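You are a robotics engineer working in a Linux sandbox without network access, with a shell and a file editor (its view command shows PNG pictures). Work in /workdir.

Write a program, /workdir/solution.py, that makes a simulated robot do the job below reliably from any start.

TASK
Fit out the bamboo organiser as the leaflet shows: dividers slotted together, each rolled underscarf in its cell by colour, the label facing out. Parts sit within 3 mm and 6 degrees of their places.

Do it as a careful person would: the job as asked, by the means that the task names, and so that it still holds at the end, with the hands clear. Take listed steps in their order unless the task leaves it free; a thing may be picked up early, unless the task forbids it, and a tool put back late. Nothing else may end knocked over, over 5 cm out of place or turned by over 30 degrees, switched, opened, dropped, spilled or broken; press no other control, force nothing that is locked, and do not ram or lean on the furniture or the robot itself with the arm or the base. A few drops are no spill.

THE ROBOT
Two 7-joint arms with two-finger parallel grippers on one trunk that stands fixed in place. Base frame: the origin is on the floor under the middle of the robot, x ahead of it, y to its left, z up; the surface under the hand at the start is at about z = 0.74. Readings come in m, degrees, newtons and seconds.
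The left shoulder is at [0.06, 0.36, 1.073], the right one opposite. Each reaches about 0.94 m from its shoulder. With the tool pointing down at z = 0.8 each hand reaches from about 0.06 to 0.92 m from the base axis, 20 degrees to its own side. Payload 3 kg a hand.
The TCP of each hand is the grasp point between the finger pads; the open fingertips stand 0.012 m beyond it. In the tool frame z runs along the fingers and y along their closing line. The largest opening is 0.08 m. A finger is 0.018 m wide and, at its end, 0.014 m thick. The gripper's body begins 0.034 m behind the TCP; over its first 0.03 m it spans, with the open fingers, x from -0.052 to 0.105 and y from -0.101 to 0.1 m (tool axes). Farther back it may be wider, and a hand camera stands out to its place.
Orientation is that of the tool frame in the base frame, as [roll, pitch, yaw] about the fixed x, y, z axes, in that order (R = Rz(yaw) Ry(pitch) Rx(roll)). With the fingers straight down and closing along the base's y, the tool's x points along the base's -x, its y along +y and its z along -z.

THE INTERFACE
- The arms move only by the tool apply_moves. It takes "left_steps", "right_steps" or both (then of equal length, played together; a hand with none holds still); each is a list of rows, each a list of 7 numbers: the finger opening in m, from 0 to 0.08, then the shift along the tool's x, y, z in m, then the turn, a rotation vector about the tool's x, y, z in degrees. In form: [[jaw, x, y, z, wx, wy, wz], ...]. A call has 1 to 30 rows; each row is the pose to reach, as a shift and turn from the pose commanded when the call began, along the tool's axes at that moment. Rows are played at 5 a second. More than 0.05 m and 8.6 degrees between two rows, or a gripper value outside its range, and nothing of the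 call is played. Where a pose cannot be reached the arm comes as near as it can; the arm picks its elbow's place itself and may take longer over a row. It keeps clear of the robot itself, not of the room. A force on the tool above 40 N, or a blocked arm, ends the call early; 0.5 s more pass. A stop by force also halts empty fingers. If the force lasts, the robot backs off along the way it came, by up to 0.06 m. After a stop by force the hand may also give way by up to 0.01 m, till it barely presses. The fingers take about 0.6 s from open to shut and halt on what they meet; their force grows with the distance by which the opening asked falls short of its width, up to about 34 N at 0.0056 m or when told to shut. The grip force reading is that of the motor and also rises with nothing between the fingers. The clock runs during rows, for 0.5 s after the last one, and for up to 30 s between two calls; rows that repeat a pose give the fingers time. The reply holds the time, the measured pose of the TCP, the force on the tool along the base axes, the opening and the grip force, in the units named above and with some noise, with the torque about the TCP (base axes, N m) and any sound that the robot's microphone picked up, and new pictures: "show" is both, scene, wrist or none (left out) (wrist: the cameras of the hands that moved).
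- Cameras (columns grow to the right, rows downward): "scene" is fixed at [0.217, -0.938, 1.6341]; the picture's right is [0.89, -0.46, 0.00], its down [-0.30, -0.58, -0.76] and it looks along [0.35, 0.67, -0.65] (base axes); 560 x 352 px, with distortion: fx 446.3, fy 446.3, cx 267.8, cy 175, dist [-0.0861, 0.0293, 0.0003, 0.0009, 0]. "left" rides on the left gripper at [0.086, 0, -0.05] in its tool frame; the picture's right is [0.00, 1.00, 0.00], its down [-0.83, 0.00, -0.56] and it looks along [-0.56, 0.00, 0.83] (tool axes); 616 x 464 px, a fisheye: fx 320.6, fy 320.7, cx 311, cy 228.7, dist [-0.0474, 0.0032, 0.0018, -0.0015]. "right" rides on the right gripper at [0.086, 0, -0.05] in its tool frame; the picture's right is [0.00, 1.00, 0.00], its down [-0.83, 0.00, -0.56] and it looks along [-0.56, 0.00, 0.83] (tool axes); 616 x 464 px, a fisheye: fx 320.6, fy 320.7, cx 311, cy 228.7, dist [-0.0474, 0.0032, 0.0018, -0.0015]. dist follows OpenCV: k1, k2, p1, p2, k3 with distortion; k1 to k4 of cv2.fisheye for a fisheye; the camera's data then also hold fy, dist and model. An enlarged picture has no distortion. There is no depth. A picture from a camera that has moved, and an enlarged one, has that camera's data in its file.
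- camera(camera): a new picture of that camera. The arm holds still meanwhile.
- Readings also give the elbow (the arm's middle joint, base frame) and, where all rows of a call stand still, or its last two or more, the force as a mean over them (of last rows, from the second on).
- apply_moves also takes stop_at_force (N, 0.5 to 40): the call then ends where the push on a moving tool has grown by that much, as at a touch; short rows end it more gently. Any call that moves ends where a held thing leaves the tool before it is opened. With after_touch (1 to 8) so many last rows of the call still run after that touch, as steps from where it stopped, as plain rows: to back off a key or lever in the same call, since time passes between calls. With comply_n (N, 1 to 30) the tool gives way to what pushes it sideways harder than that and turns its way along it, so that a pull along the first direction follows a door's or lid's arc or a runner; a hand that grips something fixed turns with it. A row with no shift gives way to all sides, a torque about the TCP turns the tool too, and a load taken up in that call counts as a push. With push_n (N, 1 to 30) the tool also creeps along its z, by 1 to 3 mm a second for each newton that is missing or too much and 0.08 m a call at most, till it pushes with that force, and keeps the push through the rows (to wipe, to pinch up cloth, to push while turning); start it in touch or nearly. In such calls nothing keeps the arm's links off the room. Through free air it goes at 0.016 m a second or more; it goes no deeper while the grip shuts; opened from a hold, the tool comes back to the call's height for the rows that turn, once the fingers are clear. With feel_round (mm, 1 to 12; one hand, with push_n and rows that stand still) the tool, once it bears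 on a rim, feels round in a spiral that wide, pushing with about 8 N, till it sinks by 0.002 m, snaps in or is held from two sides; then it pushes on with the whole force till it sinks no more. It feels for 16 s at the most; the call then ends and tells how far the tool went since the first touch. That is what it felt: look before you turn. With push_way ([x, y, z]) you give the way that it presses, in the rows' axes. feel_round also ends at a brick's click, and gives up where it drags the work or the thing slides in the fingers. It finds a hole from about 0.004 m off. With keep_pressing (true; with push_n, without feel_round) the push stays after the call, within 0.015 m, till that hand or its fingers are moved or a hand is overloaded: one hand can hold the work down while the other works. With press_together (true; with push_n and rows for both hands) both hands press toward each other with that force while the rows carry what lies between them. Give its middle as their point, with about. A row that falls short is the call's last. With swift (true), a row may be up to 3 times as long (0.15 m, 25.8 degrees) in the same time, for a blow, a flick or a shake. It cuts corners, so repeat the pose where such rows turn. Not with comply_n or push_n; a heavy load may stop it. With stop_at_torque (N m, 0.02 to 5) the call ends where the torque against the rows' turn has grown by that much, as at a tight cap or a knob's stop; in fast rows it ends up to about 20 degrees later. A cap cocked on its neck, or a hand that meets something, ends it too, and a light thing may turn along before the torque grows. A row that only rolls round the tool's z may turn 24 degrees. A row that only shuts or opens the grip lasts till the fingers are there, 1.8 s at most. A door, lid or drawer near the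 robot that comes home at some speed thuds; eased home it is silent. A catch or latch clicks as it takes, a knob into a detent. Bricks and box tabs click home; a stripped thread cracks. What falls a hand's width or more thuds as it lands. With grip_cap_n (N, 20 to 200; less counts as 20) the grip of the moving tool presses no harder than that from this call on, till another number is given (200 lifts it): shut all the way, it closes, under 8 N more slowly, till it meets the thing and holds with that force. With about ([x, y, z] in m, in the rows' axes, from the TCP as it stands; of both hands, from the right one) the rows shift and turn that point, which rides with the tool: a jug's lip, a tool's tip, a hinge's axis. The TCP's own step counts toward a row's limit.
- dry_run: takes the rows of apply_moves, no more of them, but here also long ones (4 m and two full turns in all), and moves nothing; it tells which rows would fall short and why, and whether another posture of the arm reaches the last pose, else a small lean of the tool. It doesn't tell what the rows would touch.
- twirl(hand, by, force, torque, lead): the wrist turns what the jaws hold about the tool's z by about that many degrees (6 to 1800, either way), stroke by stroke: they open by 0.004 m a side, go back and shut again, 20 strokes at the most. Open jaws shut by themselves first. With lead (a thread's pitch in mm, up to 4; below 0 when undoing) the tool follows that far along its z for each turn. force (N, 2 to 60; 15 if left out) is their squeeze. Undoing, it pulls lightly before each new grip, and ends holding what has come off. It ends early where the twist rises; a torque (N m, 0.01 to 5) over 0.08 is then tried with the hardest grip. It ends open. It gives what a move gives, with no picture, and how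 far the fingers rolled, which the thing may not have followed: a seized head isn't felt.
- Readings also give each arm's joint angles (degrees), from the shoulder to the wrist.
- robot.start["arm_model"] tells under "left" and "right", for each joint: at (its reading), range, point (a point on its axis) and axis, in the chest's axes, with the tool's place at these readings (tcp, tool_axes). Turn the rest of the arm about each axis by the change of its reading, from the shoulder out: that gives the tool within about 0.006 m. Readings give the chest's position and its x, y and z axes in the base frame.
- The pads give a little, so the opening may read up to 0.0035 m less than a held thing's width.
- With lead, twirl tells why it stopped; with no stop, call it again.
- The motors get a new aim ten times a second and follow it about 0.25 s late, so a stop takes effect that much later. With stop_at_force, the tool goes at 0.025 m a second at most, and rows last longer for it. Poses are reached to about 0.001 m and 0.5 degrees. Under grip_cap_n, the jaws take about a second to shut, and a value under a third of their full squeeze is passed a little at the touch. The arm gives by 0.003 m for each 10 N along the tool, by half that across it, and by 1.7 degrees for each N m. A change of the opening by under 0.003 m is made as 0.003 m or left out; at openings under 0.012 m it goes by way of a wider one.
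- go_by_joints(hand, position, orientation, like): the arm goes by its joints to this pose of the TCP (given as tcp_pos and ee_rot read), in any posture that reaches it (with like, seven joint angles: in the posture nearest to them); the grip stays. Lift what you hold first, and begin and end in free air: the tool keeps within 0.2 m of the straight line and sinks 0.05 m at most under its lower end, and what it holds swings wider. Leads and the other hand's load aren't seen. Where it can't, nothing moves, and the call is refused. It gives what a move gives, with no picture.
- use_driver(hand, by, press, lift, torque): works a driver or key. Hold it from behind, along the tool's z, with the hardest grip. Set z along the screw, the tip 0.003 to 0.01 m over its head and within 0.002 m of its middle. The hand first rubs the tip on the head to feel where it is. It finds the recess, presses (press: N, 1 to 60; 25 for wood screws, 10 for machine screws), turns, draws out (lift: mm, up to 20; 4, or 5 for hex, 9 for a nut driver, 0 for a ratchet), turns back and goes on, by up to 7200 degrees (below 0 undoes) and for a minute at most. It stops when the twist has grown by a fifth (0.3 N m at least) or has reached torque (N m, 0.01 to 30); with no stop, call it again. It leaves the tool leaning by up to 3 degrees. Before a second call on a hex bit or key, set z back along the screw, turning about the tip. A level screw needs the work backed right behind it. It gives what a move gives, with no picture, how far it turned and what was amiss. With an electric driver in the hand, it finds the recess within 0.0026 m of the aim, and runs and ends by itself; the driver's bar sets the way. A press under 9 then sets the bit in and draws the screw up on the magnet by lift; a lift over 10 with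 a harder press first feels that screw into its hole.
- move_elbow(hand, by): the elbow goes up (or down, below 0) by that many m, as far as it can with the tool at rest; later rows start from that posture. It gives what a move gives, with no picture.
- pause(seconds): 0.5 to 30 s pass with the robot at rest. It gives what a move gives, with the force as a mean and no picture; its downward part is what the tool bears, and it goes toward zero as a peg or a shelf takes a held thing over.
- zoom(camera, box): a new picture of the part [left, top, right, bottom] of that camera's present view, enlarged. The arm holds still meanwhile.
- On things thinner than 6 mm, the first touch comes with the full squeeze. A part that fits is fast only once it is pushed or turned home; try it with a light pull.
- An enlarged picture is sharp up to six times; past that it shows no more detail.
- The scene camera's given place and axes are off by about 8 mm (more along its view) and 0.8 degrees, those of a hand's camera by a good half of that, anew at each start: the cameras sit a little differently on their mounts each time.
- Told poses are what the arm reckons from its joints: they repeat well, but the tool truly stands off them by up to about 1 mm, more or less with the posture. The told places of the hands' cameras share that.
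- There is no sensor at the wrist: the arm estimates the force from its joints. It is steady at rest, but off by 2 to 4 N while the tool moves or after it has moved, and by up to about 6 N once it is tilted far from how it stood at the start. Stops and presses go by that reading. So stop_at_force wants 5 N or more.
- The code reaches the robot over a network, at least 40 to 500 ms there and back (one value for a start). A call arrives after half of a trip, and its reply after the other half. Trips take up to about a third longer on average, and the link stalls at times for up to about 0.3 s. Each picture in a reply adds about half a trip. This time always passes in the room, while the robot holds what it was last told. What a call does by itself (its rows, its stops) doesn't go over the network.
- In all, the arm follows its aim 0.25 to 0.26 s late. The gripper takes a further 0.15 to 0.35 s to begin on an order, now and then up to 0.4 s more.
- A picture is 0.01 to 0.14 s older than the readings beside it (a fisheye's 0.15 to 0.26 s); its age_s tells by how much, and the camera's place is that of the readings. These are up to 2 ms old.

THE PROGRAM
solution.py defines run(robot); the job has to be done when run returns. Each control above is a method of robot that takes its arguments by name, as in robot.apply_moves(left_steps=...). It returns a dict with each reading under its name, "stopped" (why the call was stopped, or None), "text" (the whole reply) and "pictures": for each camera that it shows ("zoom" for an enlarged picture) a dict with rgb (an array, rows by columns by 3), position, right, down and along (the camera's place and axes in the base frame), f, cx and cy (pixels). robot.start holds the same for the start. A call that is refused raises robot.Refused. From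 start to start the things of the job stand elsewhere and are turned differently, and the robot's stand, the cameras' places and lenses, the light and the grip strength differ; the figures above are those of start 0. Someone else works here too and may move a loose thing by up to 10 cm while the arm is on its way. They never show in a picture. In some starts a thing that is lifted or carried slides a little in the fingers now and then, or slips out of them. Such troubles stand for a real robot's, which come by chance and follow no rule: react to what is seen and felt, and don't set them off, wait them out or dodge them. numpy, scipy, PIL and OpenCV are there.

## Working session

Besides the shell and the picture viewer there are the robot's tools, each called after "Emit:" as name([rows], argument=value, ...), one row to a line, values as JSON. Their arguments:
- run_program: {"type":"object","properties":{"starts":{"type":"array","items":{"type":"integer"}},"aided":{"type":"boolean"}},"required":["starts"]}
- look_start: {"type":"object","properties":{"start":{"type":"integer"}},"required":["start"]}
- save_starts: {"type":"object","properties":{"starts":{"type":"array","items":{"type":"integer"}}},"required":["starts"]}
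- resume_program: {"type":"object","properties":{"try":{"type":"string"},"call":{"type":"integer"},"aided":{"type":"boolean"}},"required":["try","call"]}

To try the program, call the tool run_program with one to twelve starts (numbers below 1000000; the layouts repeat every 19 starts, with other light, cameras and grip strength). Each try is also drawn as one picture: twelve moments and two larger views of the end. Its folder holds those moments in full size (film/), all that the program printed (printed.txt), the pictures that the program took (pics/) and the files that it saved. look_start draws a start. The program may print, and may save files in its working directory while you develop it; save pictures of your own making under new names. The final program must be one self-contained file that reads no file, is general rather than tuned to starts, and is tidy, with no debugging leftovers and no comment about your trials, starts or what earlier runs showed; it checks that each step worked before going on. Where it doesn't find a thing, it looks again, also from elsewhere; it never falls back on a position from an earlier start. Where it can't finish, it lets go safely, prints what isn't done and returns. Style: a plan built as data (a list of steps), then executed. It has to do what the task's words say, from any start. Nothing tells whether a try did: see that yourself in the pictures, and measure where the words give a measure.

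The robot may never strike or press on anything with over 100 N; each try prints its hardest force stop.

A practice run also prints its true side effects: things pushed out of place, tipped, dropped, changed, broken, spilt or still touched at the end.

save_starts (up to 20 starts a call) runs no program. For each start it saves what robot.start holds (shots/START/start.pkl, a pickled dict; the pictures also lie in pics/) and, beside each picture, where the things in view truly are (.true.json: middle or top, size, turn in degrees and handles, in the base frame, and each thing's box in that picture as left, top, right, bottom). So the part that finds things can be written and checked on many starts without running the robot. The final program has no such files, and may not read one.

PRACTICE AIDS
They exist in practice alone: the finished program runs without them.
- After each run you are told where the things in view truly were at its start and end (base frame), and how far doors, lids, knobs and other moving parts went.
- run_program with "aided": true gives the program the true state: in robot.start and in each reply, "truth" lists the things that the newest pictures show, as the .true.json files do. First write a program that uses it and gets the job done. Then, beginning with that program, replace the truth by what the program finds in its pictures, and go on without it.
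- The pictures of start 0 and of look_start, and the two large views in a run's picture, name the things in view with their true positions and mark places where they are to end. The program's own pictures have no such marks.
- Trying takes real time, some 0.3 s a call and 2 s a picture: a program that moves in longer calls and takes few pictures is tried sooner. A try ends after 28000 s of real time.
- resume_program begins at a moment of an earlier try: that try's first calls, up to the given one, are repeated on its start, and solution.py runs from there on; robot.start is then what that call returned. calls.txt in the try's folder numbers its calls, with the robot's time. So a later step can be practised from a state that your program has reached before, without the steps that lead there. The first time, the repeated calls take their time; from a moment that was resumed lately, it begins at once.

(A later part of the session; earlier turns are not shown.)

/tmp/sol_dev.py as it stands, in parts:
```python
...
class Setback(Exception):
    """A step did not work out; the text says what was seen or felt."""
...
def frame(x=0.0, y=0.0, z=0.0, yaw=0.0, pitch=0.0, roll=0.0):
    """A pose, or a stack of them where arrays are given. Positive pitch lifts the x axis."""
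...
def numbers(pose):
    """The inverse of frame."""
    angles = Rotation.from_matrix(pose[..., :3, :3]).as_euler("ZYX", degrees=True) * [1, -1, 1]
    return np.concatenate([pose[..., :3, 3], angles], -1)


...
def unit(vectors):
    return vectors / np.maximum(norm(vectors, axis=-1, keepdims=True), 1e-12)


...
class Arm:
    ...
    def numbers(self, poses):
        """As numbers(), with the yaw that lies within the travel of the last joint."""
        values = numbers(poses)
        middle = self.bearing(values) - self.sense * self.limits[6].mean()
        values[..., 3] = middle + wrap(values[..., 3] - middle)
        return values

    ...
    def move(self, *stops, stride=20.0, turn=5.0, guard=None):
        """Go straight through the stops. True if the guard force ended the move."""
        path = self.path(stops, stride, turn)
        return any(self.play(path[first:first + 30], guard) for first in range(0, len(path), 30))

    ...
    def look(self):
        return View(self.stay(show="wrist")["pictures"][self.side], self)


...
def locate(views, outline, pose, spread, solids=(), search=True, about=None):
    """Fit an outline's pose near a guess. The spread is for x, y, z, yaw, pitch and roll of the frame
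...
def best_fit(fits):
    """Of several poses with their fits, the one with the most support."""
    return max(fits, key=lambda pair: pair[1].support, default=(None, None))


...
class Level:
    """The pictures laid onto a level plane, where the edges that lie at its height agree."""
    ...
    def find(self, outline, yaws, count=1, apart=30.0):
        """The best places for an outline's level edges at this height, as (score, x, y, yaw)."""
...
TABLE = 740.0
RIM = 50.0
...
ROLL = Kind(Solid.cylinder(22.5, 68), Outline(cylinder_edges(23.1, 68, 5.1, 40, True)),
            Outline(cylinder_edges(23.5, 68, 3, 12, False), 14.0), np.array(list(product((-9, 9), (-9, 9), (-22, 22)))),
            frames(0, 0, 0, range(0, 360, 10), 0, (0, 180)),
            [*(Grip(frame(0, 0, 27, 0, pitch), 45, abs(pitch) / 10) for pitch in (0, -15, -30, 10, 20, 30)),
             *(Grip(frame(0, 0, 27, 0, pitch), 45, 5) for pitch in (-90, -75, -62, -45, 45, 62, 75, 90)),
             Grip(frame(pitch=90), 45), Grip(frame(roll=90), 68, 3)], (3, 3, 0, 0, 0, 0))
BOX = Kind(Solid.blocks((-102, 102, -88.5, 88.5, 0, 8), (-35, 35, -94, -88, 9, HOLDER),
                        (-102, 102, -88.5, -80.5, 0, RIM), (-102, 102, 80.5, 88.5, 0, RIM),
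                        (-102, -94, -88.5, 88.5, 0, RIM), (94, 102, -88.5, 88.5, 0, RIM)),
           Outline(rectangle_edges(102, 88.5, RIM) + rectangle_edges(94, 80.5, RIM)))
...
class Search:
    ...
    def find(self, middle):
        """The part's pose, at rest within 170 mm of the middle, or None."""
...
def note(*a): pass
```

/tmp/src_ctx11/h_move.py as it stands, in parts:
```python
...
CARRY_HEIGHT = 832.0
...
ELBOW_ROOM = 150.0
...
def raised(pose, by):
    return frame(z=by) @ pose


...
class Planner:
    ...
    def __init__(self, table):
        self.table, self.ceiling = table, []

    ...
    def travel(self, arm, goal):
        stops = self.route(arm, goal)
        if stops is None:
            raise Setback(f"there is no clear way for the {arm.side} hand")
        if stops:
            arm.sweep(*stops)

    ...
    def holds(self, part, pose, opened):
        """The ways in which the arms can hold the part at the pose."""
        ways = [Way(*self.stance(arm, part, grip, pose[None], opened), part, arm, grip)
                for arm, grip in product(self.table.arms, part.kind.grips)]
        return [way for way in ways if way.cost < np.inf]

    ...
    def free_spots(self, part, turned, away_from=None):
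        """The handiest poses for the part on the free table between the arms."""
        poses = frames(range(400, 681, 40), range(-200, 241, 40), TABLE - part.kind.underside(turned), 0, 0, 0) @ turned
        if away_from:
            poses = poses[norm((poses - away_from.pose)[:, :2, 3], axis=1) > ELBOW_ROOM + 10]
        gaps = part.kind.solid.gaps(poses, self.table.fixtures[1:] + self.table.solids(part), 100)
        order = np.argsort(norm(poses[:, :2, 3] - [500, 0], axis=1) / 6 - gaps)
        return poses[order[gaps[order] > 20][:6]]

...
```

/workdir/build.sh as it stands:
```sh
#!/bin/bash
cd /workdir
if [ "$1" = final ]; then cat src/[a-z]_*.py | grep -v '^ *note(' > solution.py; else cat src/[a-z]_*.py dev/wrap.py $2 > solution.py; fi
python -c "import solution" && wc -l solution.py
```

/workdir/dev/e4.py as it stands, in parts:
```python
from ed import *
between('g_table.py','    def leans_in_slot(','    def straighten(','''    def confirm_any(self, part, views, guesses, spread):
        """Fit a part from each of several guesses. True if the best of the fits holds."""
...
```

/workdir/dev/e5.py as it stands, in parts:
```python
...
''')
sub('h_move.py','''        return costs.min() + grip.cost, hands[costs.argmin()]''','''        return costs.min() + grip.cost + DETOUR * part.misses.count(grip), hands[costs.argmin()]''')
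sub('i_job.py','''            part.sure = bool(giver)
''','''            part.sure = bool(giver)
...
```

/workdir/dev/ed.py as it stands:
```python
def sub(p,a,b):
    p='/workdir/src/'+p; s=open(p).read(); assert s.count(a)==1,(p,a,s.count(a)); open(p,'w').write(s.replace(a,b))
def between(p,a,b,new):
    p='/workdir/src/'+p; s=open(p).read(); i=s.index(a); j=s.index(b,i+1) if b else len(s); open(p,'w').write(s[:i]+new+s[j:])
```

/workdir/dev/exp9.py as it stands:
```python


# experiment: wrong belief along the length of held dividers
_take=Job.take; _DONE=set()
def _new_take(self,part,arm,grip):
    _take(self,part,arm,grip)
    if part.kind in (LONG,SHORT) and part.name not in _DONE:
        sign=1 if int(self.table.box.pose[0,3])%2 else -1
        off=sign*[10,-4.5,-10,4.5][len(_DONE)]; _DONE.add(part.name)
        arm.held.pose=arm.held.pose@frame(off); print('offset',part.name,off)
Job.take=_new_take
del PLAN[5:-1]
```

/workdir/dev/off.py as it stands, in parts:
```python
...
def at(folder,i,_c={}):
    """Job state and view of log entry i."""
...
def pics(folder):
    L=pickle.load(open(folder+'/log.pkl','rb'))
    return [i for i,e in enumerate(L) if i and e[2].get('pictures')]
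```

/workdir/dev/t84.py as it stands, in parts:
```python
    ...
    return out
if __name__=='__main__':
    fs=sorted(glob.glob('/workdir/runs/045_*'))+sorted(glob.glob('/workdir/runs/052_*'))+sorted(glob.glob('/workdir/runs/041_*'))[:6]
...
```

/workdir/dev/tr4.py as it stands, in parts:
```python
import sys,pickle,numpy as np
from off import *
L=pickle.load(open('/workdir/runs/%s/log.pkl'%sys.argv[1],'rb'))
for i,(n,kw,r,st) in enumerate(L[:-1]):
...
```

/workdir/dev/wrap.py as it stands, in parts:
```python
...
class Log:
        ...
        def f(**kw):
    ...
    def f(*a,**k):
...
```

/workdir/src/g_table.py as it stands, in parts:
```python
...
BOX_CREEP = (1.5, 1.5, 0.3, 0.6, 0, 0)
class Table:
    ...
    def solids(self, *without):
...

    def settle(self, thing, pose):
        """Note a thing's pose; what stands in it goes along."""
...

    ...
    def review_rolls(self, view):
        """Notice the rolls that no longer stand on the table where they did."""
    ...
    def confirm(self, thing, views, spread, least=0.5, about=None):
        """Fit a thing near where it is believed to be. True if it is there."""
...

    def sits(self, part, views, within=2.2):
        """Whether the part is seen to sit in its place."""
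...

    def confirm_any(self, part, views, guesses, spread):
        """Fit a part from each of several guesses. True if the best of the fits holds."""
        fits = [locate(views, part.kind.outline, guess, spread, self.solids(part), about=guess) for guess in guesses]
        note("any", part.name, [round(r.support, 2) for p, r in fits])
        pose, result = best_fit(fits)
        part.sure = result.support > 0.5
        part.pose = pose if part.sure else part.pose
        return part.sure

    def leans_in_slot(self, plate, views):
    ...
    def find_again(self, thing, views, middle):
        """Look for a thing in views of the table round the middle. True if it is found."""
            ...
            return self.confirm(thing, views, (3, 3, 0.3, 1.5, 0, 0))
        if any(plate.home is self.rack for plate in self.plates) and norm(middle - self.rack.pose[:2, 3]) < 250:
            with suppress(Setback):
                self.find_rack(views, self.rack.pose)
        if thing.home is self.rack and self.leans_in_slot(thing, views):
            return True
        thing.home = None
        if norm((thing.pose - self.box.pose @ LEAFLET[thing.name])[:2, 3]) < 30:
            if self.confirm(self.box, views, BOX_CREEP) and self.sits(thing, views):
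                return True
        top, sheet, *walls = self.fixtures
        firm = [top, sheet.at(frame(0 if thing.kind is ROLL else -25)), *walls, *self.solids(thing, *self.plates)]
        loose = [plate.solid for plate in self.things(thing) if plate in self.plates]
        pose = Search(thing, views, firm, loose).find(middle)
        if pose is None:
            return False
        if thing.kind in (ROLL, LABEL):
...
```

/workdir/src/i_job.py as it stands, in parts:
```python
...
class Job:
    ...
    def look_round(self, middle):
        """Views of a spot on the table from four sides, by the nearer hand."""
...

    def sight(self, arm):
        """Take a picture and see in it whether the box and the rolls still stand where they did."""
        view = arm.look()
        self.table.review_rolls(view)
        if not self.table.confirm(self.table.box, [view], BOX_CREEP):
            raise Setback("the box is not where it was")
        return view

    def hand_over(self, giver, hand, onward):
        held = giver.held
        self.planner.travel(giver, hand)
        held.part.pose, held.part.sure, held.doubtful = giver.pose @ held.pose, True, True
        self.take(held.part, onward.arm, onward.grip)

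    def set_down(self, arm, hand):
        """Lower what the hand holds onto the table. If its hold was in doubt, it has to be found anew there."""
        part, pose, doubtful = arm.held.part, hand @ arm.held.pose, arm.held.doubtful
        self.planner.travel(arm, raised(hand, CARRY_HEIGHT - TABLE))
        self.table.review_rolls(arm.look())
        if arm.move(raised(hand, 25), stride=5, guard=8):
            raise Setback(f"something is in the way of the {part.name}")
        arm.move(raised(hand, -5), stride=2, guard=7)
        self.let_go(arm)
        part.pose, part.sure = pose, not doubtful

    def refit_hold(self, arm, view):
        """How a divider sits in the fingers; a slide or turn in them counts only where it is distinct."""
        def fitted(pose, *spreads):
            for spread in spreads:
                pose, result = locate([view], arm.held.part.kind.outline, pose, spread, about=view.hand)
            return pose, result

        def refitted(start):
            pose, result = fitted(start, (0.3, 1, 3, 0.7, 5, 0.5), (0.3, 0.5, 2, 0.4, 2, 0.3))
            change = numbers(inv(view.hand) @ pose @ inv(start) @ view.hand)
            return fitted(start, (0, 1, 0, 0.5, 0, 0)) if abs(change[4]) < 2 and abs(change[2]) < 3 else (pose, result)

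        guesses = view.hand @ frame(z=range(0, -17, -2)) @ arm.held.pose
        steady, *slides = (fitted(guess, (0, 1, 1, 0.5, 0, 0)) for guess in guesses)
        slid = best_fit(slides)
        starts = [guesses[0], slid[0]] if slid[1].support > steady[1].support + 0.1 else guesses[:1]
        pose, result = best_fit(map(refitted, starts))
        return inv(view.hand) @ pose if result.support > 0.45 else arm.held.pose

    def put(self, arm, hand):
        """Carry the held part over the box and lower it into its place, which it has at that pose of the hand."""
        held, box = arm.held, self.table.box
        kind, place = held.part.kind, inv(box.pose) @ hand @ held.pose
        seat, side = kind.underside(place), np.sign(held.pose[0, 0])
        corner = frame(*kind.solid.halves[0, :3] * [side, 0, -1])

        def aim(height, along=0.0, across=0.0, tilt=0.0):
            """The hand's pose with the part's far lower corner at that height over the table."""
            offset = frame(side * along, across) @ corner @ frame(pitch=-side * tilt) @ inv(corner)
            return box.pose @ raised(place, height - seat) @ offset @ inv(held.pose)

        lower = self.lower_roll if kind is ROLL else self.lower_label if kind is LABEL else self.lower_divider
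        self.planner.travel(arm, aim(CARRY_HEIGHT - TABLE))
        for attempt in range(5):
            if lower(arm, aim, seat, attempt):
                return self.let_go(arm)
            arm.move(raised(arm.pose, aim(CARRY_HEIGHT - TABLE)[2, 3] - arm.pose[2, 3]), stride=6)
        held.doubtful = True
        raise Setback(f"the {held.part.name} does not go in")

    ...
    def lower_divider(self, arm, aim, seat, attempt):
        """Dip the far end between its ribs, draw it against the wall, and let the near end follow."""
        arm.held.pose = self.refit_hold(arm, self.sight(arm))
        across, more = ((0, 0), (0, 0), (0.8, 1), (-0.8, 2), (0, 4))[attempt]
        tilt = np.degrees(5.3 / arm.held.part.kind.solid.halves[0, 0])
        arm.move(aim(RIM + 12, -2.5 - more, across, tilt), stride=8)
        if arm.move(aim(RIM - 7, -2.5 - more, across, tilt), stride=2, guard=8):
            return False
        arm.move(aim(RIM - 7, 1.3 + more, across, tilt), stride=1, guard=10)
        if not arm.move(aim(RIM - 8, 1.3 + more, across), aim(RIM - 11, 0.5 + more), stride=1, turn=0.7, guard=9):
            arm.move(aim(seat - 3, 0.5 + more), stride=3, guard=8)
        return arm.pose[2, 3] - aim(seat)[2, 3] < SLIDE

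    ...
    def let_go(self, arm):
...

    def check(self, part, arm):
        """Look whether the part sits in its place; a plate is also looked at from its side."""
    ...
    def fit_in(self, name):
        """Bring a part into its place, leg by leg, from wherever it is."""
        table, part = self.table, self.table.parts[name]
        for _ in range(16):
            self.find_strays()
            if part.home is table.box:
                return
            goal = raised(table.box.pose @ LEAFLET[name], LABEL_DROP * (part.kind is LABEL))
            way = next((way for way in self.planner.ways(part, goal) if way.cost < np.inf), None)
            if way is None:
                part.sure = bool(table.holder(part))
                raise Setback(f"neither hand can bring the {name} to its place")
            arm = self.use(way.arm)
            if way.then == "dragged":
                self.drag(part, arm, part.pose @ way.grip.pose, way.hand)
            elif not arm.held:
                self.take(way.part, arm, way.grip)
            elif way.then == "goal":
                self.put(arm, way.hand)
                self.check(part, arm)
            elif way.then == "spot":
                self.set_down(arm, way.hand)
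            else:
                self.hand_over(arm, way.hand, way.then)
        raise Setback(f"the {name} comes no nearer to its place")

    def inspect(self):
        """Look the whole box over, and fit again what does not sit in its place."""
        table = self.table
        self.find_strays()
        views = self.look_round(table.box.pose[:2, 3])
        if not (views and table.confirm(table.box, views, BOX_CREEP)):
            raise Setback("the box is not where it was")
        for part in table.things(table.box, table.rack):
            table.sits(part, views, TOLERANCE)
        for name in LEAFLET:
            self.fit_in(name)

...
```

```bash
cd /workdir/dev; python tr4.py 052_start156 50 135 | cut -c1-90;  python tr4.py 052_start150 140 260 | cut -c1-90 | awk 'NR%2'; python - <<'E'
from ed import *
sub('g_table.py','''    def confirm_any(self, part, views, guesses, spread):
        """Fit a part from each of several guesses. True if the best of the fits holds."""
        fits = [locate(views, part.kind.outline, guess, spread, self.solids(part), about=guess) for guess in guesses]
        note("any", part.name, [round(r.support, 2) for p, r in fits])
        pose, result = best_fit(fits)
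        part.sure = result.support > 0.5
        part.pose = pose if part.sure else part.pose
        return part.sure
''','''    def confirm_any(self, thing, views, guesses, spread):
        """Fit a thing from each of several guesses. True if the best of the fits holds."""
        fits = [locate(views, thing.kind.outline, guess, spread, self.solids(thing), about=guess) for guess in guesses]
        pose, result = best_fit(fits)
        thing.sure = result.support > 0.5
        if thing.sure:
            self.settle(thing, pose)
        return thing.sure
''')
between('i_job.py','    def sight(','    def hand_over','''    def sight(self, arm, pushes=(0,)):
        """Take a picture and see in it whether the box and the rolls still stand where they did. The box may
        have been pushed ahead of the hand, and then its inner and outer edges are easily mixed up."""
        view, box = arm.look(), self.table.box
        self.table.review_rolls(view)
        guesses = frame(*np.outer(unit(view.hand[:2, 0]), pushes)) @ box.pose
        if not self.table.confirm_any(box, [view], guesses, BOX_CREEP):
            raise Setback("the box is not where it was")
        return view

''')
between('i_job.py','    def set_down(','    def refit_hold','''    def set_down(self, arm, hand):
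        """Press what the hand holds onto the table, which levels it. If its hold was in doubt, so is its place."""
        part, pose, doubtful = arm.held.part, hand @ arm.held.pose, arm.held.doubtful
        self.planner.travel(arm, raised(hand, CARRY_HEIGHT - TABLE))
        self.table.review_rolls(arm.look())
        guard = 8 if part.kind is ROLL else 14
        if arm.move(raised(hand, 25), stride=5, guard=guard):
            self.planner.blocked_spots.append(pose)
            raise Setback(f"something is in the way of the {part.name}")
        arm.move(raised(hand, -5), stride=2, guard=guard - 1)
        self.let_go(arm)
        part.pose, part.sure = pose, not doubtful

''')
sub('h_move.py','self.table, self.ceiling = table, []','self.table, self.ceiling, self.blocked_spots = table, [], []')
sub('h_move.py','''        if away_from:
            poses = poses[norm((poses - away_from.pose)[:, :2, 3], axis=1) > ELBOW_ROOM + 10]
''','''        for shunned in self.blocked_spots[-2:] + ([away_from.pose] if away_from else []):
            poses = poses[norm((poses - shunned)[:, :2, 3], axis=1) > ELBOW_ROOM + 10]
''')
sub('i_job.py','''    def refit_hold(self, arm, view):
        """How a divider sits in the fingers; a slide or turn in them counts only where it is distinct."""''','''    def refit_hold(self, arm, view, turns):
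        """How a divider sits in the fingers, where it may have slid down or taken one of these turns.
        A change counts only where it is distinct."""''')
sub('i_job.py','''        guesses = view.hand @ frame(z=range(0, -17, -2)) @ arm.held.pose
        steady, *slides = (fitted(guess, (0, 1, 1, 0.5, 0, 0)) for guess in guesses)
        slid = best_fit(slides)
        starts = [guesses[0], slid[0]] if slid[1].support > steady[1].support + 0.1 else guesses[:1]
        pose, result = best_fit(map(refitted, starts))
''','''        starts = list(view.hand @ frame(pitch=turns) @ arm.held.pose)
        steady, *slides = (fitted(guess, (0, 1, 1, 0.5, 0, 0))
                           for guess in view.hand @ frame(z=range(0, -17, -2)) @ arm.held.pose)
        starts += [pose for pose, result in [best_fit(slides)] if result.support > steady[1].support + 0.1]
        pose, result = best_fit(map(refitted, starts))
''')
sub('i_job.py','''        """Dip the far end between its ribs, draw it against the wall, and let the near end follow."""
        arm.held.pose = self.refit_hold(arm, self.sight(arm))
''','''        """Dip the far end between its ribs, draw it against the wall, and let the near end follow. If that
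        one catches, it turns upward in the fingers."""
        pushes, turns = ((0, 4, 8), (0, -7, -13)) if attempt else ((0,), (0,))
        arm.held.pose = self.refit_hold(arm, self.sight(arm, pushes), turns)
''')
sub('i_job.py','''        """Carry the held part over the box and lower it into its place, which it has at that pose of the hand."""''','''        """Carry the held part over the box and lower it into its place, which it has at that pose of the hand.
        Where that takes more than one attempt, the box may have been pushed about and has to be found anew."""''')
sub('i_job.py','''                return self.let_go(arm)
            arm.move(raised(arm.pose, aim(CARRY_HEIGHT - TABLE)[2, 3] - arm.pose[2, 3]), stride=6)
        held.doubtful = True
''','''                self.let_go(arm)
                box.sure = held.part.sure = not attempt
                return
            arm.move(raised(arm.pose, aim(CARRY_HEIGHT - TABLE)[2, 3] - arm.pose[2, 3]), stride=6)
        held.doubtful, box.sure = True, False
''')
sub('i_job.py','''                self.check(part, arm)
''','''                if part.sure:
                    self.check(part, arm)
''')
E
cd ..; ./build.sh dev dev/exp9.py; awk 'length>120' src/*.py
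```

```text
50 [709.9 126.7 -76. ] believed in true [ 0.1 -1.   0.6  0.3] [('long ', array([  7.5,  27
54 [709.9 126.7 -76. ] believed in true [ 0.3 -0.9  0.7  0.3] [('long ', array([  5.3,  26
63 [715.9 113.6 -78. ] believed in true [-13.8  -4.1   0.7   2.3] []
69 [715.9 113.6 -78. ] believed in true [-13.8  -4.1   0.7   2.3] []
71 [715.9 113.6 -78. ] believed in true [-13.8  -4.1   0.7   2.3] []
73 [715.9 113.6 -78. ] believed in true [-13.8  -4.1   0.7   2.3] []
75 [715.9 113.6 -78. ] believed in true [-13.8  -4.1   0.7   2.3] []
77 [715.9 113.6 -78. ] believed in true [-13.8  -4.1   0.7   2.3] []
84 [715.9 113.6 -78. ] believed in true [-13.8  -4.1   0.7   2.3] []
86 [715.9 113.6 -78. ] believed in true [-13.8  -4.1   0.7   2.3] []
88 [715.9 113.6 -78. ] believed in true [-13.8  -4.1   0.7   2.3] []
90 [715.9 113.6 -78. ] believed in true [-13.8  -4.1   0.7   2.3] []
92 [715.9 113.6 -78. ] believed in true [-13.8  -4.1   0.7   2.3] []
97 [715.9 113.6 -78. ] believed in true [-8.4 -2.   0.6  0.7] [('long ', array([-12.8,  23
104 [714.9 113.6 -78. ] believed in true [-8.  -1.1  0.6  0.7] [('long ', array([-12. ,  2
111 [715.9 113.6 -78. ] believed in true [-8.1 -2.1  0.6  0.6] [('long ', array([-11.2,  2
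118 [715.9 113.6 -78. ] believed in true [-8.4 -1.8  0.6  0.7] [('long ', array([ -9.1,  2
125 [715.9 113.6 -78. ] believed in true [-8.3 -1.8  0.6  0.7] [('long ', array([ -9.3,  2
134 [715.9 113.6 -78. ] believed in true [-8.3 -1.8  0.6  0.7] []
141 [703.9  66.    2. ] believed in true [-7.9 -0.   0.2 -0.3] [('long ', array([ -0.8, -2
148 [703.9  66.    2. ] believed in true [-8.2 -0.1  0.2 -0.2] [('long ', array([ -0.8, -2
160 [703.9  66.    2. ] believed in true [-7.9 -0.3  0.2 -0.2] [('long ', array([  0.1, -2
172 [703.9  66.    2. ] believed in true [-8.  -0.4  0.1 -0.2] [('long ', array([  0.1, -2
186 [703.9  66.    2. ] believed in true [-8.  -0.4  0.1 -0.2] [('long ', array([  0.1, -2
190 [703.9  66.    2. ] believed in true [-8.  -0.4  0.1 -0.2] [('long ', array([  0.1, -2
194 [703.9  66.    2. ] believed in true [-8.  -0.4  0.1 -0.2] [('long ', array([  0.1, -2
206 [703.9  63.    1. ] believed in true [-7.7 -0.2  0.1  0.4] [('long ', array([  0.6, -2
220 [705.9  58.    1. ] believed in true [-8.3  0.  -0.  -0.1] [('long ', array([ -0.4, -2
236 [707.1  48.   -1. ] believed in true [-9.5  5.3  0.1  1.3] [('long ', array([  0.4, -2
245 [707.1  48.   -1. ] believed in true [-9.5  5.3  0.1  1.3] [('long ', array([  0.4, -2
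249 [707.1  48.   -1. ] believed in true [-9.5  5.3  0.1  1.3] [('long ', array([  0.4, -2
257 [707.1  48.   -1. ] believed in true [-9.5  5.3  0.1  1.3] [('long ', array([  0.4, -2
1800 solution.py
        note("cand", *[(round(float(s), 3), numbers(p).round().tolist()) for s, p in sorted(found, key=lambda f: -f[0])[:1]], scores[order[0]].round(2))
```

```bash
cd /workdir/dev; python - <<'E'
from ed import *
sub('g_table.py','if self.confirm(self.box, views, BOX_CREEP) and self.sits(thing, views):','if self.find_again(self.box, views, middle) and self.sits(thing, views):')
sub('i_job.py','''                box.sure = held.part.sure = not attempt
''','''                held.part.sure = not attempt
''')
sub('i_job.py','''        Where that takes more than one attempt, the box may have been pushed about and has to be found anew."""''','''        Where that takes more than one attempt, the box may have been pushed about, and both are found anew."""''')
sub('i_job.py','''        views = self.look_round(table.box.pose[:2, 3])
        if not (views and table.confirm(table.box, views, BOX_CREEP)):
''','''        middle = table.box.pose[:2, 3]
        views = self.look_round(middle)
        if not (views and table.find_again(table.box, views, middle)):
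''')
E
cat > t86.py <<'E'
from off import *
from multiprocessing import Pool
def one(f):
    P=pics(f)[-4:]; V=[]
    for i in P:
        job,v=at(f,i); V.append(v)
    T=job.table; b=[t for v in V for t in (v.truth or []) if 'bamboo' in t['name']]
    if not b: return f
    before=T.box.pose.copy(); out=[]
    for off in((0,0),(8,0),(0,-8),(-25,14)):
        T.settle(T.box,before@frame(*off)); t0=time.time()
        sc=Level(V,TABLE+RIM,(250,1000,-300,500)).find(BOX.outline,numbers(before)[3]+np.arange(-90,90,2.),3,5) if off==(0,0) else sc
        ok=T.find_again(T.box,V,None); out.append((ok,numbers(inv(before)@T.box.pose)[[0,1,3]].round(1).tolist()))
    return f[-12:],[round(s[0],2) for s in sc],out,round(time.time()-t0,1)
if __name__=='__main__':
    for r in Pool(2).map(one,sorted(glob.glob('/workdir/runs/04[015]_*')),1): print(r)
E
time python t86.py
```

```text
('040_start112', [0.34, 0.25, 0.25], [(True, [0.1, 0.2, -0.2]), (True, [0.1, 0.2, -0.2]), (True, [0.1, 0.2, -0.2]), (True, [0.1, 0.2, -0.2])], 0.8)
('040_start113', [0.38, 0.23, 0.23], [(True, [-1.1, -0.3, -0.0]), (True, [-1.1, -0.3, -0.0]), (True, [-1.1, -0.3, -0.0]), (True, [-1.1, -0.3, -0.0])], 0.8)
('040_start114', [0.35, 0.19, 0.18], [(True, [0.2, 1.5, -0.1]), (True, [0.2, 1.5, -0.1]), (True, [0.2, 1.5, -0.1]), (True, [0.2, 1.5, -0.1])], 0.9)
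('040_start115', [0.36, 0.29, 0.2], [(True, [1.6, 0.2, -0.0]), (True, [1.6, 0.2, -0.0]), (True, [1.6, 0.2, -0.0]), (True, [1.6, 0.2, -0.0])], 0.8)
('041_start116', [0.36, 0.18, 0.17], [(True, [0.0, 0.2, 0.2]), (True, [0.0, 0.2, 0.2]), (True, [0.0, 0.2, 0.2]), (True, [0.0, 0.2, 0.2])], 0.8)
('041_start117', [0.35, 0.21, 0.2], [(True, [-0.2, 0.2, -0.1]), (True, [-0.2, 0.2, -0.1]), (True, [-0.2, 0.2, -0.1]), (True, [-0.2, 0.2, -0.1])], 0.7)
('041_start118', [0.36, 0.23, 0.19], [(True, [0.4, 0.1, 0.1]), (True, [0.4, 0.1, 0.1]), (True, [0.4, 0.1, 0.1]), (True, [0.4, 0.1, 0.1])], 0.9)
('041_start119', [0.35, 0.17, 0.17], [(True, [0.4, -0.8, -0.2]), (True, [0.4, -0.8, -0.2]), (True, [0.4, -0.8, -0.2]), (True, [0.4, -0.8, -0.2])], 1.0)
('041_start120', [0.36, 0.21, 0.18], [(True, [-0.5, -1.0, 0.2]), (True, [-0.5, -1.0, 0.2]), (True, [-0.5, -1.0, 0.2]), (True, [-0.5, -1.0, 0.2])], 0.8)
('041_start121', [0.35, 0.25, 0.18], [(True, [-0.2, 0.3, 0.1]), (True, [-0.2, 0.3, 0.1]), (True, [-0.2, 0.3, 0.1]), (True, [-0.2, 0.3, 0.1])], 0.8)
('041_start122', [0.37, 0.28, 0.25], [(True, [-0.1, 0.3, -0.0]), (True, [-0.1, 0.3, -0.0]), (True, [-0.1, 0.3, -0.0]), (True, [-0.1, 0.3, -0.0])], 0.7)
('041_start123', [0.23, 0.19, 0.18], [(True, [0.2, 0.6, -0.3]), (True, [0.3, 0.7, -0.3]), (True, [0.1, 0.6, -0.3]), (False, [-25.0, 14.0, -0.0])], 0.6)
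('041_start124', [0.35, 0.18, 0.18], [(True, [-0.2, -0.9, 0.1]), (True, [-0.2, -0.9, 0.1]), (True, [-0.2, -0.9, 0.1]), (True, [-0.2, -0.9, 0.1])], 0.8)
('041_start125', [0.37, 0.19, 0.18], [(True, [1.3, 0.4, 0.1]), (True, [1.3, 0.4, 0.1]), (True, [1.3, 0.4, 0.1]), (True, [1.3, 0.4, 0.1])], 0.8)
('041_start126', [0.34, 0.26, 0.19], [(True, [0.7, 0.5, -0.1]), (True, [0.7, 0.5, -0.1]), (True, [0.7, 0.5, -0.1]), (True, [0.7, 0.5, -0.1])], 0.8)
('041_start127', [0.35, 0.23, 0.2], [(True, [-0.2, -0.9, -0.1]), (True, [-0.2, -0.9, -0.1]), (True, [-0.2, -0.9, -0.1]), (True, [-0.2, -0.9, -0.1])], 0.8)
('045_start128', [0.39, 0.28, 0.23], [(True, [0.1, 0.2, 0.2]), (True, [0.1, 0.2, 0.2]), (True, [0.1, 0.2, 0.2]), (True, [0.1, 0.2, 0.2])], 0.8)
('045_start129', [0.36, 0.32, 0.27], [(True, [0.1, 0.6, 0.0]), (True, [0.1, 0.6, 0.0]), (True, [0.1, 0.6, 0.0]), (True, [0.1, 0.6, 0.0])], 0.7)
('045_start130', [0.34, 0.2, 0.17], [(True, [0.2, -0.2, 0.1]), (True, [0.2, -0.2, 0.1]), (True, [0.2, -0.2, 0.1]), (True, [0.2, -0.2, 0.1])], 0.9)
('045_start131', [0.36, 0.25, 0.2], [(True, [-0.2, 0.3, 0.0]), (True, [-0.2, 0.3, 0.0]), (True, [-0.2, 0.3, 0.0]), (True, [-0.2, 0.3, 0.0])], 0.9)
('045_start132', [0.36, 0.22, 0.21], [(True, [-0.3, 0.2, 0.0]), (True, [-0.3, 0.2, 0.0]), (True, [-0.3, 0.2, 0.0]), (True, [-0.3, 0.2, 0.0])], 0.7)
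('045_start133', [0.35, 0.26, 0.19], [(True, [0.5, -1.3, 0.3]), (True, [0.5, -1.3, 0.3]), (True, [0.5, -1.3, 0.3]), (True, [0.5, -1.3, 0.3])], 0.8)
('045_start134', [0.36, 0.28, 0.21], [(True, [0.7, -0.2, -0.1]), (True, [0.7, -0.2, -0.1]), (True, [0.7, -0.2, -0.1]), (True, [0.7, -0.2, -0.1])], 0.7)
('045_start135', [0.37, 0.18, 0.18], [(True, [-0.0, -0.5, -0.0]), (True, [-0.0, -0.5, -0.0]), (True, [-0.0, -0.5, -0.0]), (True, [-0.0, -0.5, -0.0])], 0.7)
('045_start136', [0.34, 0.27, 0.21], [(True, [-0.3, 0.9, -0.1]), (True, [-0.3, 0.9, -0.1]), (True, [-0.3, 0.9, -0.1]), (True, [-0.3, 0.9, -0.1])], 0.7)
('045_start137', [0.34, 0.27, 0.27], [(True, [-0.0, 0.4, -0.1]), (True, [-0.0, 0.4, -0.1]), (True, [-0.0, 0.4, -0.1]), (True, [-0.0, 0.4, -0.1])], 0.7)
('045_start138', [0.36, 0.18, 0.16], [(True, [-0.5, -0.1, 0.1]), (True, [-0.5, -0.1, 0.1]), (True, [-0.5, -0.1, 0.1]), (True, [-0.5, -0.1, 0.1])], 0.7)
('045_start139', [0.37, 0.2, 0.19], [(True, [0.5, -0.3, -0.1]), (True, [0.5, -0.3, -0.1]), (True, [0.5, -0.3, -0.1]), (True, [0.5, -0.3, -0.1])], 0.6)
real	0m54.147s
user	1m35.188s
sys	0m9.932s
```

```bash
cd /workdir/dev; python - <<'E'
from ed import *
sub('i_job.py','''                held.part.sure = not attempt
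''','''                self.check(held.part, arm)
                box.sure = not attempt
''')
sub('i_job.py','pushed about, and both are found anew."""','pushed about and has to be found anew."""')
sub('i_job.py','''                if part.sure:
                    self.check(part, arm)
''','')
E
cd ..; ./build.sh dev dev/exp9.py; awk 'length>120' src/*.py
```

```text
1800 solution.py
        note("cand", *[(round(float(s), 3), numbers(p).round().tolist()) for s, p in sorted(found, key=lambda f: -f[0])[:1]], scores[order[0]].round(2))
```

Emit:
run_program(starts=[156,141,147,150], aided=true)

```text
start 156: the program ran to its end; ended at 760 s after 338 calls; force stops 0; side effects: none; picture: runs/053_start156/film.png
truly, at the start (base frame, m): bamboo organiser middle [0.707, 0.126, 0.765], turned -76.0 degrees; long divider middle [0.661, 0.429, 0.765], turned -22.0 degrees; short divider middle [0.632, 0.359, 0.765], turned -22.0 degrees; long divider middle [0.647, 0.394, 0.765], turned -22.0 degrees; short divider middle [0.618, 0.324, 0.765], turned -22.0 degrees; label card middle [0.603, 0.289, 0.768], turned -22.0 degrees; rolled underscarf middle [0.631, -0.13, 0.774], turned -92.0 degrees; rolled underscarf middle [0.825, -0.272, 0.774], turned 155.0 degrees; rolled underscarf middle [0.466, -0.021, 0.774], turned 97.0 degrees; rolled underscarf middle [0.787, -0.064, 0.774], turned -155.0 degrees; rolled underscarf middle [0.638, -0.295, 0.774], turned -114.0 degrees; rolled underscarf middle [0.63, -0.045, 0.774], turned -132.0 degrees; rolled underscarf middle [0.5, -0.141, 0.774], turned 128.0 degrees; rolled underscarf middle [0.722, -0.252, 0.774], turned 85.0 degrees; rolled underscarf middle [0.78, -0.137, 0.774], turned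 91.0 degrees; divider rack middle [0.632, 0.359, 0.748], turned -112.0 degrees
truly, at the end (base frame, m): bamboo organiser middle [0.718, 0.127, 0.765], turned -78.0 degrees; long divider middle [0.694, 0.121, 0.768], turned -78.0 degrees; short divider middle [0.714, 0.158, 0.768], turned 12.0 degrees; long divider middle [0.748, 0.133, 0.768], turned -78.0 degrees; short divider middle [0.727, 0.096, 0.768], turned 12.0 degrees; label card middle [0.603, 0.289, 0.768], turned -22.0 degrees; rolled underscarf middle [0.631, -0.13, 0.774], turned -92.0 degrees; rolled underscarf middle [0.825, -0.272, 0.774], turned 155.0 degrees; rolled underscarf middle [0.466, -0.021, 0.774], turned 97.0 degrees; rolled underscarf middle [0.787, -0.064, 0.774], turned -155.0 degrees; rolled underscarf middle [0.638, -0.295, 0.774], turned -114.0 degrees; rolled underscarf middle [0.63, -0.045, 0.774], turned -132.0 degrees; rolled underscarf middle [0.5, -0.141, 0.774], turned 128.0 degrees; rolled underscarf middle [0.722, -0.252, 0.774], turned 85.0 degrees; rolled underscarf middle [0.78, -0.137, 0.774], turned 91.0 degrees
#36 offset second long divider -10
#72 fit the second long divider: the second long divider does not go in
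#117 offset first long divider -4.5
#150 fit the first long divider: the first long divider does not go in
#195 offset second short divider -10
#227 fit the second short divider: the second short divider does not go in
#272 offset first short divider -4.5
#301 fit the first short divider: the first short divider does not go in
#311 fit the first short divider: the first short divider is no longer between the fingers
#338 All parts are seen to sit in their places.
#338 cpu 73 real 446

start 141: the program ran to its end; ended at 545 s after 243 calls; force stops 0; side effects: none; picture: runs/053_start141/film.png
truly, at the start (base frame, m): bamboo organiser middle [0.713, 0.158, 0.765], turned -86.0 degrees; long divider middle [0.733, 0.459, 0.765], turned -35.0 degrees; short divider middle [0.689, 0.396, 0.765], turned -35.0 degrees; long divider middle [0.711, 0.428, 0.765], turned -35.0 degrees; short divider middle [0.668, 0.365, 0.765], turned -35.0 degrees; label card middle [0.646, 0.334, 0.768], turned -35.0 degrees; rolled underscarf middle [0.59, -0.088, 0.774], turned 146.0 degrees; rolled underscarf middle [0.767, -0.195, 0.774], turned 105.0 degrees; rolled underscarf middle [0.548, 0.101, 0.774], turned 87.0 degrees; rolled underscarf middle [0.786, -0.026, 0.774], turned -147.0 degrees; rolled underscarf middle [0.392, -0.19, 0.774], turned -102.0 degrees; rolled underscarf middle [0.708, -0.005, 0.774], turned -23.0 degrees; rolled underscarf middle [0.394, -0.04, 0.774], turned -139.0 degrees; rolled underscarf middle [0.683, -0.246, 0.774], turned -162.0 degrees; rolled underscarf middle [0.678, -0.124, 0.774], turned 36.0 degrees; divider rack middle [0.689, 0.396, 0.748], turned -125.0 degrees
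truly, at the end (base frame, m): bamboo organiser middle [0.709, 0.152, 0.765], turned -85.0 degrees; long divider middle [0.685, 0.15, 0.768], turned -85.0 degrees; short divider middle [0.709, 0.185, 0.768], turned 6.0 degrees; long divider middle [0.739, 0.155, 0.768], turned -85.0 degrees; short divider middle [0.715, 0.121, 0.768], turned -174.0 degrees; label card middle [0.646, 0.334, 0.768], turned -35.0 degrees; rolled underscarf middle [0.59, -0.088, 0.774], turned 146.0 degrees; rolled underscarf middle [0.767, -0.195, 0.774], turned 105.0 degrees; rolled underscarf middle [0.548, 0.101, 0.774], turned 87.0 degrees; rolled underscarf middle [0.786, -0.026, 0.774], turned -147.0 degrees; rolled underscarf middle [0.392, -0.19, 0.774], turned -102.0 degrees; rolled underscarf middle [0.708, -0.005, 0.774], turned -23.0 degrees; rolled underscarf middle [0.394, -0.04, 0.774], turned -139.0 degrees; rolled underscarf middle [0.683, -0.246, 0.774], turned -162.0 degrees; rolled underscarf middle [0.678, -0.124, 0.774], turned 36.0 degrees; short arm middle [0.574, -0.359, 0.754], turned 0.0 degrees
#36 offset second long divider -10
#72 fit the second long divider: the second long divider does not go in
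#117 offset first long divider -4.5
#134 offset second short divider 10
#168 fit the second short divider: the second short divider does not go in
#215 offset first short divider 4.5
#243 All parts are seen to sit in their places.
#243 cpu 47 real 293

start 147: the program ran to its end; ended at 852 s after 362 calls; force stops 0; side effects: none; picture: runs/053_start147/film.png
truly, at the start (base frame, m): bamboo organiser middle [0.658, 0.109, 0.765], turned -99.0 degrees; long divider middle [0.585, 0.433, 0.765], turned 15.0 degrees; short divider middle [0.604, 0.359, 0.765], turned 15.0 degrees; long divider middle [0.595, 0.396, 0.765], turned 15.0 degrees; short divider middle [0.614, 0.322, 0.765], turned 15.0 degrees; label card middle [0.623, 0.286, 0.768], turned 15.0 degrees; rolled underscarf middle [0.538, -0.157, 0.774], turned 105.0 degrees; rolled underscarf middle [0.687, -0.259, 0.774], turned 135.0 degrees; rolled underscarf middle [0.485, -0.065, 0.774], turned 56.0 degrees; rolled underscarf middle [0.733, -0.061, 0.774], turned -133.0 degrees; rolled underscarf middle [0.613, -0.233, 0.774], turned -82.0 degrees; rolled underscarf middle [0.617, -0.097, 0.774], turned -44.0 degrees; rolled underscarf middle [0.476, -0.264, 0.774], turned 27.0 degrees; rolled underscarf middle [0.608, -0.299, 0.774], turned -178.0 degrees; rolled underscarf middle [0.761, -0.135, 0.774], turned 84.0 degrees; short arm middle [0.524, -0.365, 0.754], turned 0.0 degrees
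truly, at the end (base frame, m): bamboo organiser middle [0.66, 0.111, 0.765], turned -99.0 degrees; long divider middle [0.636, 0.115, 0.768], turned -100.0 degrees; short divider middle [0.669, 0.143, 0.768], turned -9.0 degrees; long divider middle [0.69, 0.107, 0.768], turned -100.0 degrees; short divider middle [0.657, 0.079, 0.768], turned -9.0 degrees; label card middle [0.623, 0.286, 0.768], turned 15.0 degrees; rolled underscarf middle [0.538, -0.157, 0.774], turned 105.0 degrees; rolled underscarf middle [0.687, -0.259, 0.774], turned 135.0 degrees; rolled underscarf middle [0.485, -0.065, 0.774], turned 56.0 degrees; rolled underscarf middle [0.733, -0.061, 0.774], turned -133.0 degrees; rolled underscarf middle [0.613, -0.233, 0.774], turned -82.0 degrees; rolled underscarf middle [0.617, -0.097, 0.774], turned -44.0 degrees; rolled underscarf middle [0.476, -0.264, 0.774], turned 27.0 degrees; rolled underscarf middle [0.608, -0.299, 0.774], turned -178.0 degrees; rolled underscarf middle [0.761, -0.135, 0.774], turned 84.0 degrees; short arm middle [0.524, -0.365, 0.754], turned 0.0 degrees
#36 offset second long divider -10
#72 fit the second long divider: the second long divider does not go in
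#117 offset first long divider 4.5
#153 fit the first long divider: the first long divider does not go in
#203 offset second short divider -10
#239 fit the second short divider: the second short divider does not go in
#287 offset first short divider -4.5
#320 fit the first short divider: the first short divider does not go in
#362 All parts are seen to sit in their places.
#362 cpu 72 real 478

start 150: the program ran to its end; ended at 242 s after 93 calls; force stops 0; side effects: none; picture: runs/053_start150/film.png
truly, at the start (base frame, m): bamboo organiser middle [0.7, 0.063, 0.765], turned 2.0 degrees; long divider middle [0.66, 0.351, 0.765], turned 26.0 degrees; short divider middle [0.693, 0.283, 0.765], turned 26.0 degrees; long divider middle [0.676, 0.317, 0.765], turned 26.0 degrees; short divider middle [0.71, 0.249, 0.765], turned 26.0 degrees; label card middle [0.726, 0.215, 0.768], turned 26.0 degrees; rolled underscarf middle [0.723, -0.239, 0.774], turned 82.0 degrees; rolled underscarf middle [0.829, -0.311, 0.774], turned -95.0 degrees; rolled underscarf middle [0.513, -0.061, 0.774], turned 31.0 degrees; rolled underscarf middle [0.807, -0.091, 0.774], turned -79.0 degrees; rolled underscarf middle [0.588, -0.315, 0.774], turned -65.0 degrees; rolled underscarf middle [0.702, -0.085, 0.774], turned -53.0 degrees; rolled underscarf middle [0.642, -0.214, 0.774], turned -117.0 degrees; rolled underscarf middle [0.682, -0.336, 0.774], turned -78.0 degrees; rolled underscarf middle [0.867, -0.23, 0.774], turned 124.0 degrees; medium arm middle [0.634, -0.635, 0.754], turned 0.0 degrees
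truly, at the end (base frame, m): bamboo organiser middle [0.7, 0.063, 0.765], turned 2.0 degrees; long divider middle [0.66, 0.351, 0.765], turned 26.0 degrees; short divider middle [0.693, 0.283, 0.765], turned 26.0 degrees; long divider middle [0.337, 0.042, 0.76], turned 0.0 degrees; short divider middle [0.71, 0.249, 0.765], turned 26.0 degrees; label card middle [0.726, 0.215, 0.768], turned 26.0 degrees; rolled underscarf middle [0.723, -0.239, 0.774], turned 82.0 degrees; rolled underscarf middle [0.829, -0.311, 0.774], turned -95.0 degrees; rolled underscarf middle [0.513, -0.061, 0.774], turned 31.0 degrees; rolled underscarf middle [0.807, -0.091, 0.774], turned -79.0 degrees; rolled underscarf middle [0.588, -0.315, 0.774], turned -65.0 degrees; rolled underscarf middle [0.702, -0.085, 0.774], turned -53.0 degrees; rolled underscarf middle [0.642, -0.214, 0.774], turned -117.0 degrees; rolled underscarf middle [0.682, -0.336, 0.774], turned -78.0 degrees; rolled underscarf middle [0.867, -0.23, 0.774], turned 124.0 degrees
#37 offset second long divider 10
#73 fit the second long divider: the second long divider does not go in
#84 fit the second long divider: neither hand can bring the second long divider to its place
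#84 fit the second long divider: neither hand can bring the second long divider to its place
#84 fit the second long divider: neither hand can bring the second long divider to its place
#84 fit the second long divider: neither hand can bring the second long divider to its place
#84 fit the second long divider: neither hand can bring the second long divider to its place
#84 fit the second long divider: neither hand can bring the second long divider to its place
#84 fit the second long divider: neither hand can bring the second long divider to its place
#93 Not done: fit the second long divider; fit the first long divider; fit the second short divider; fit the first short divider; clear the hands
#93 cpu 18 real 131
```

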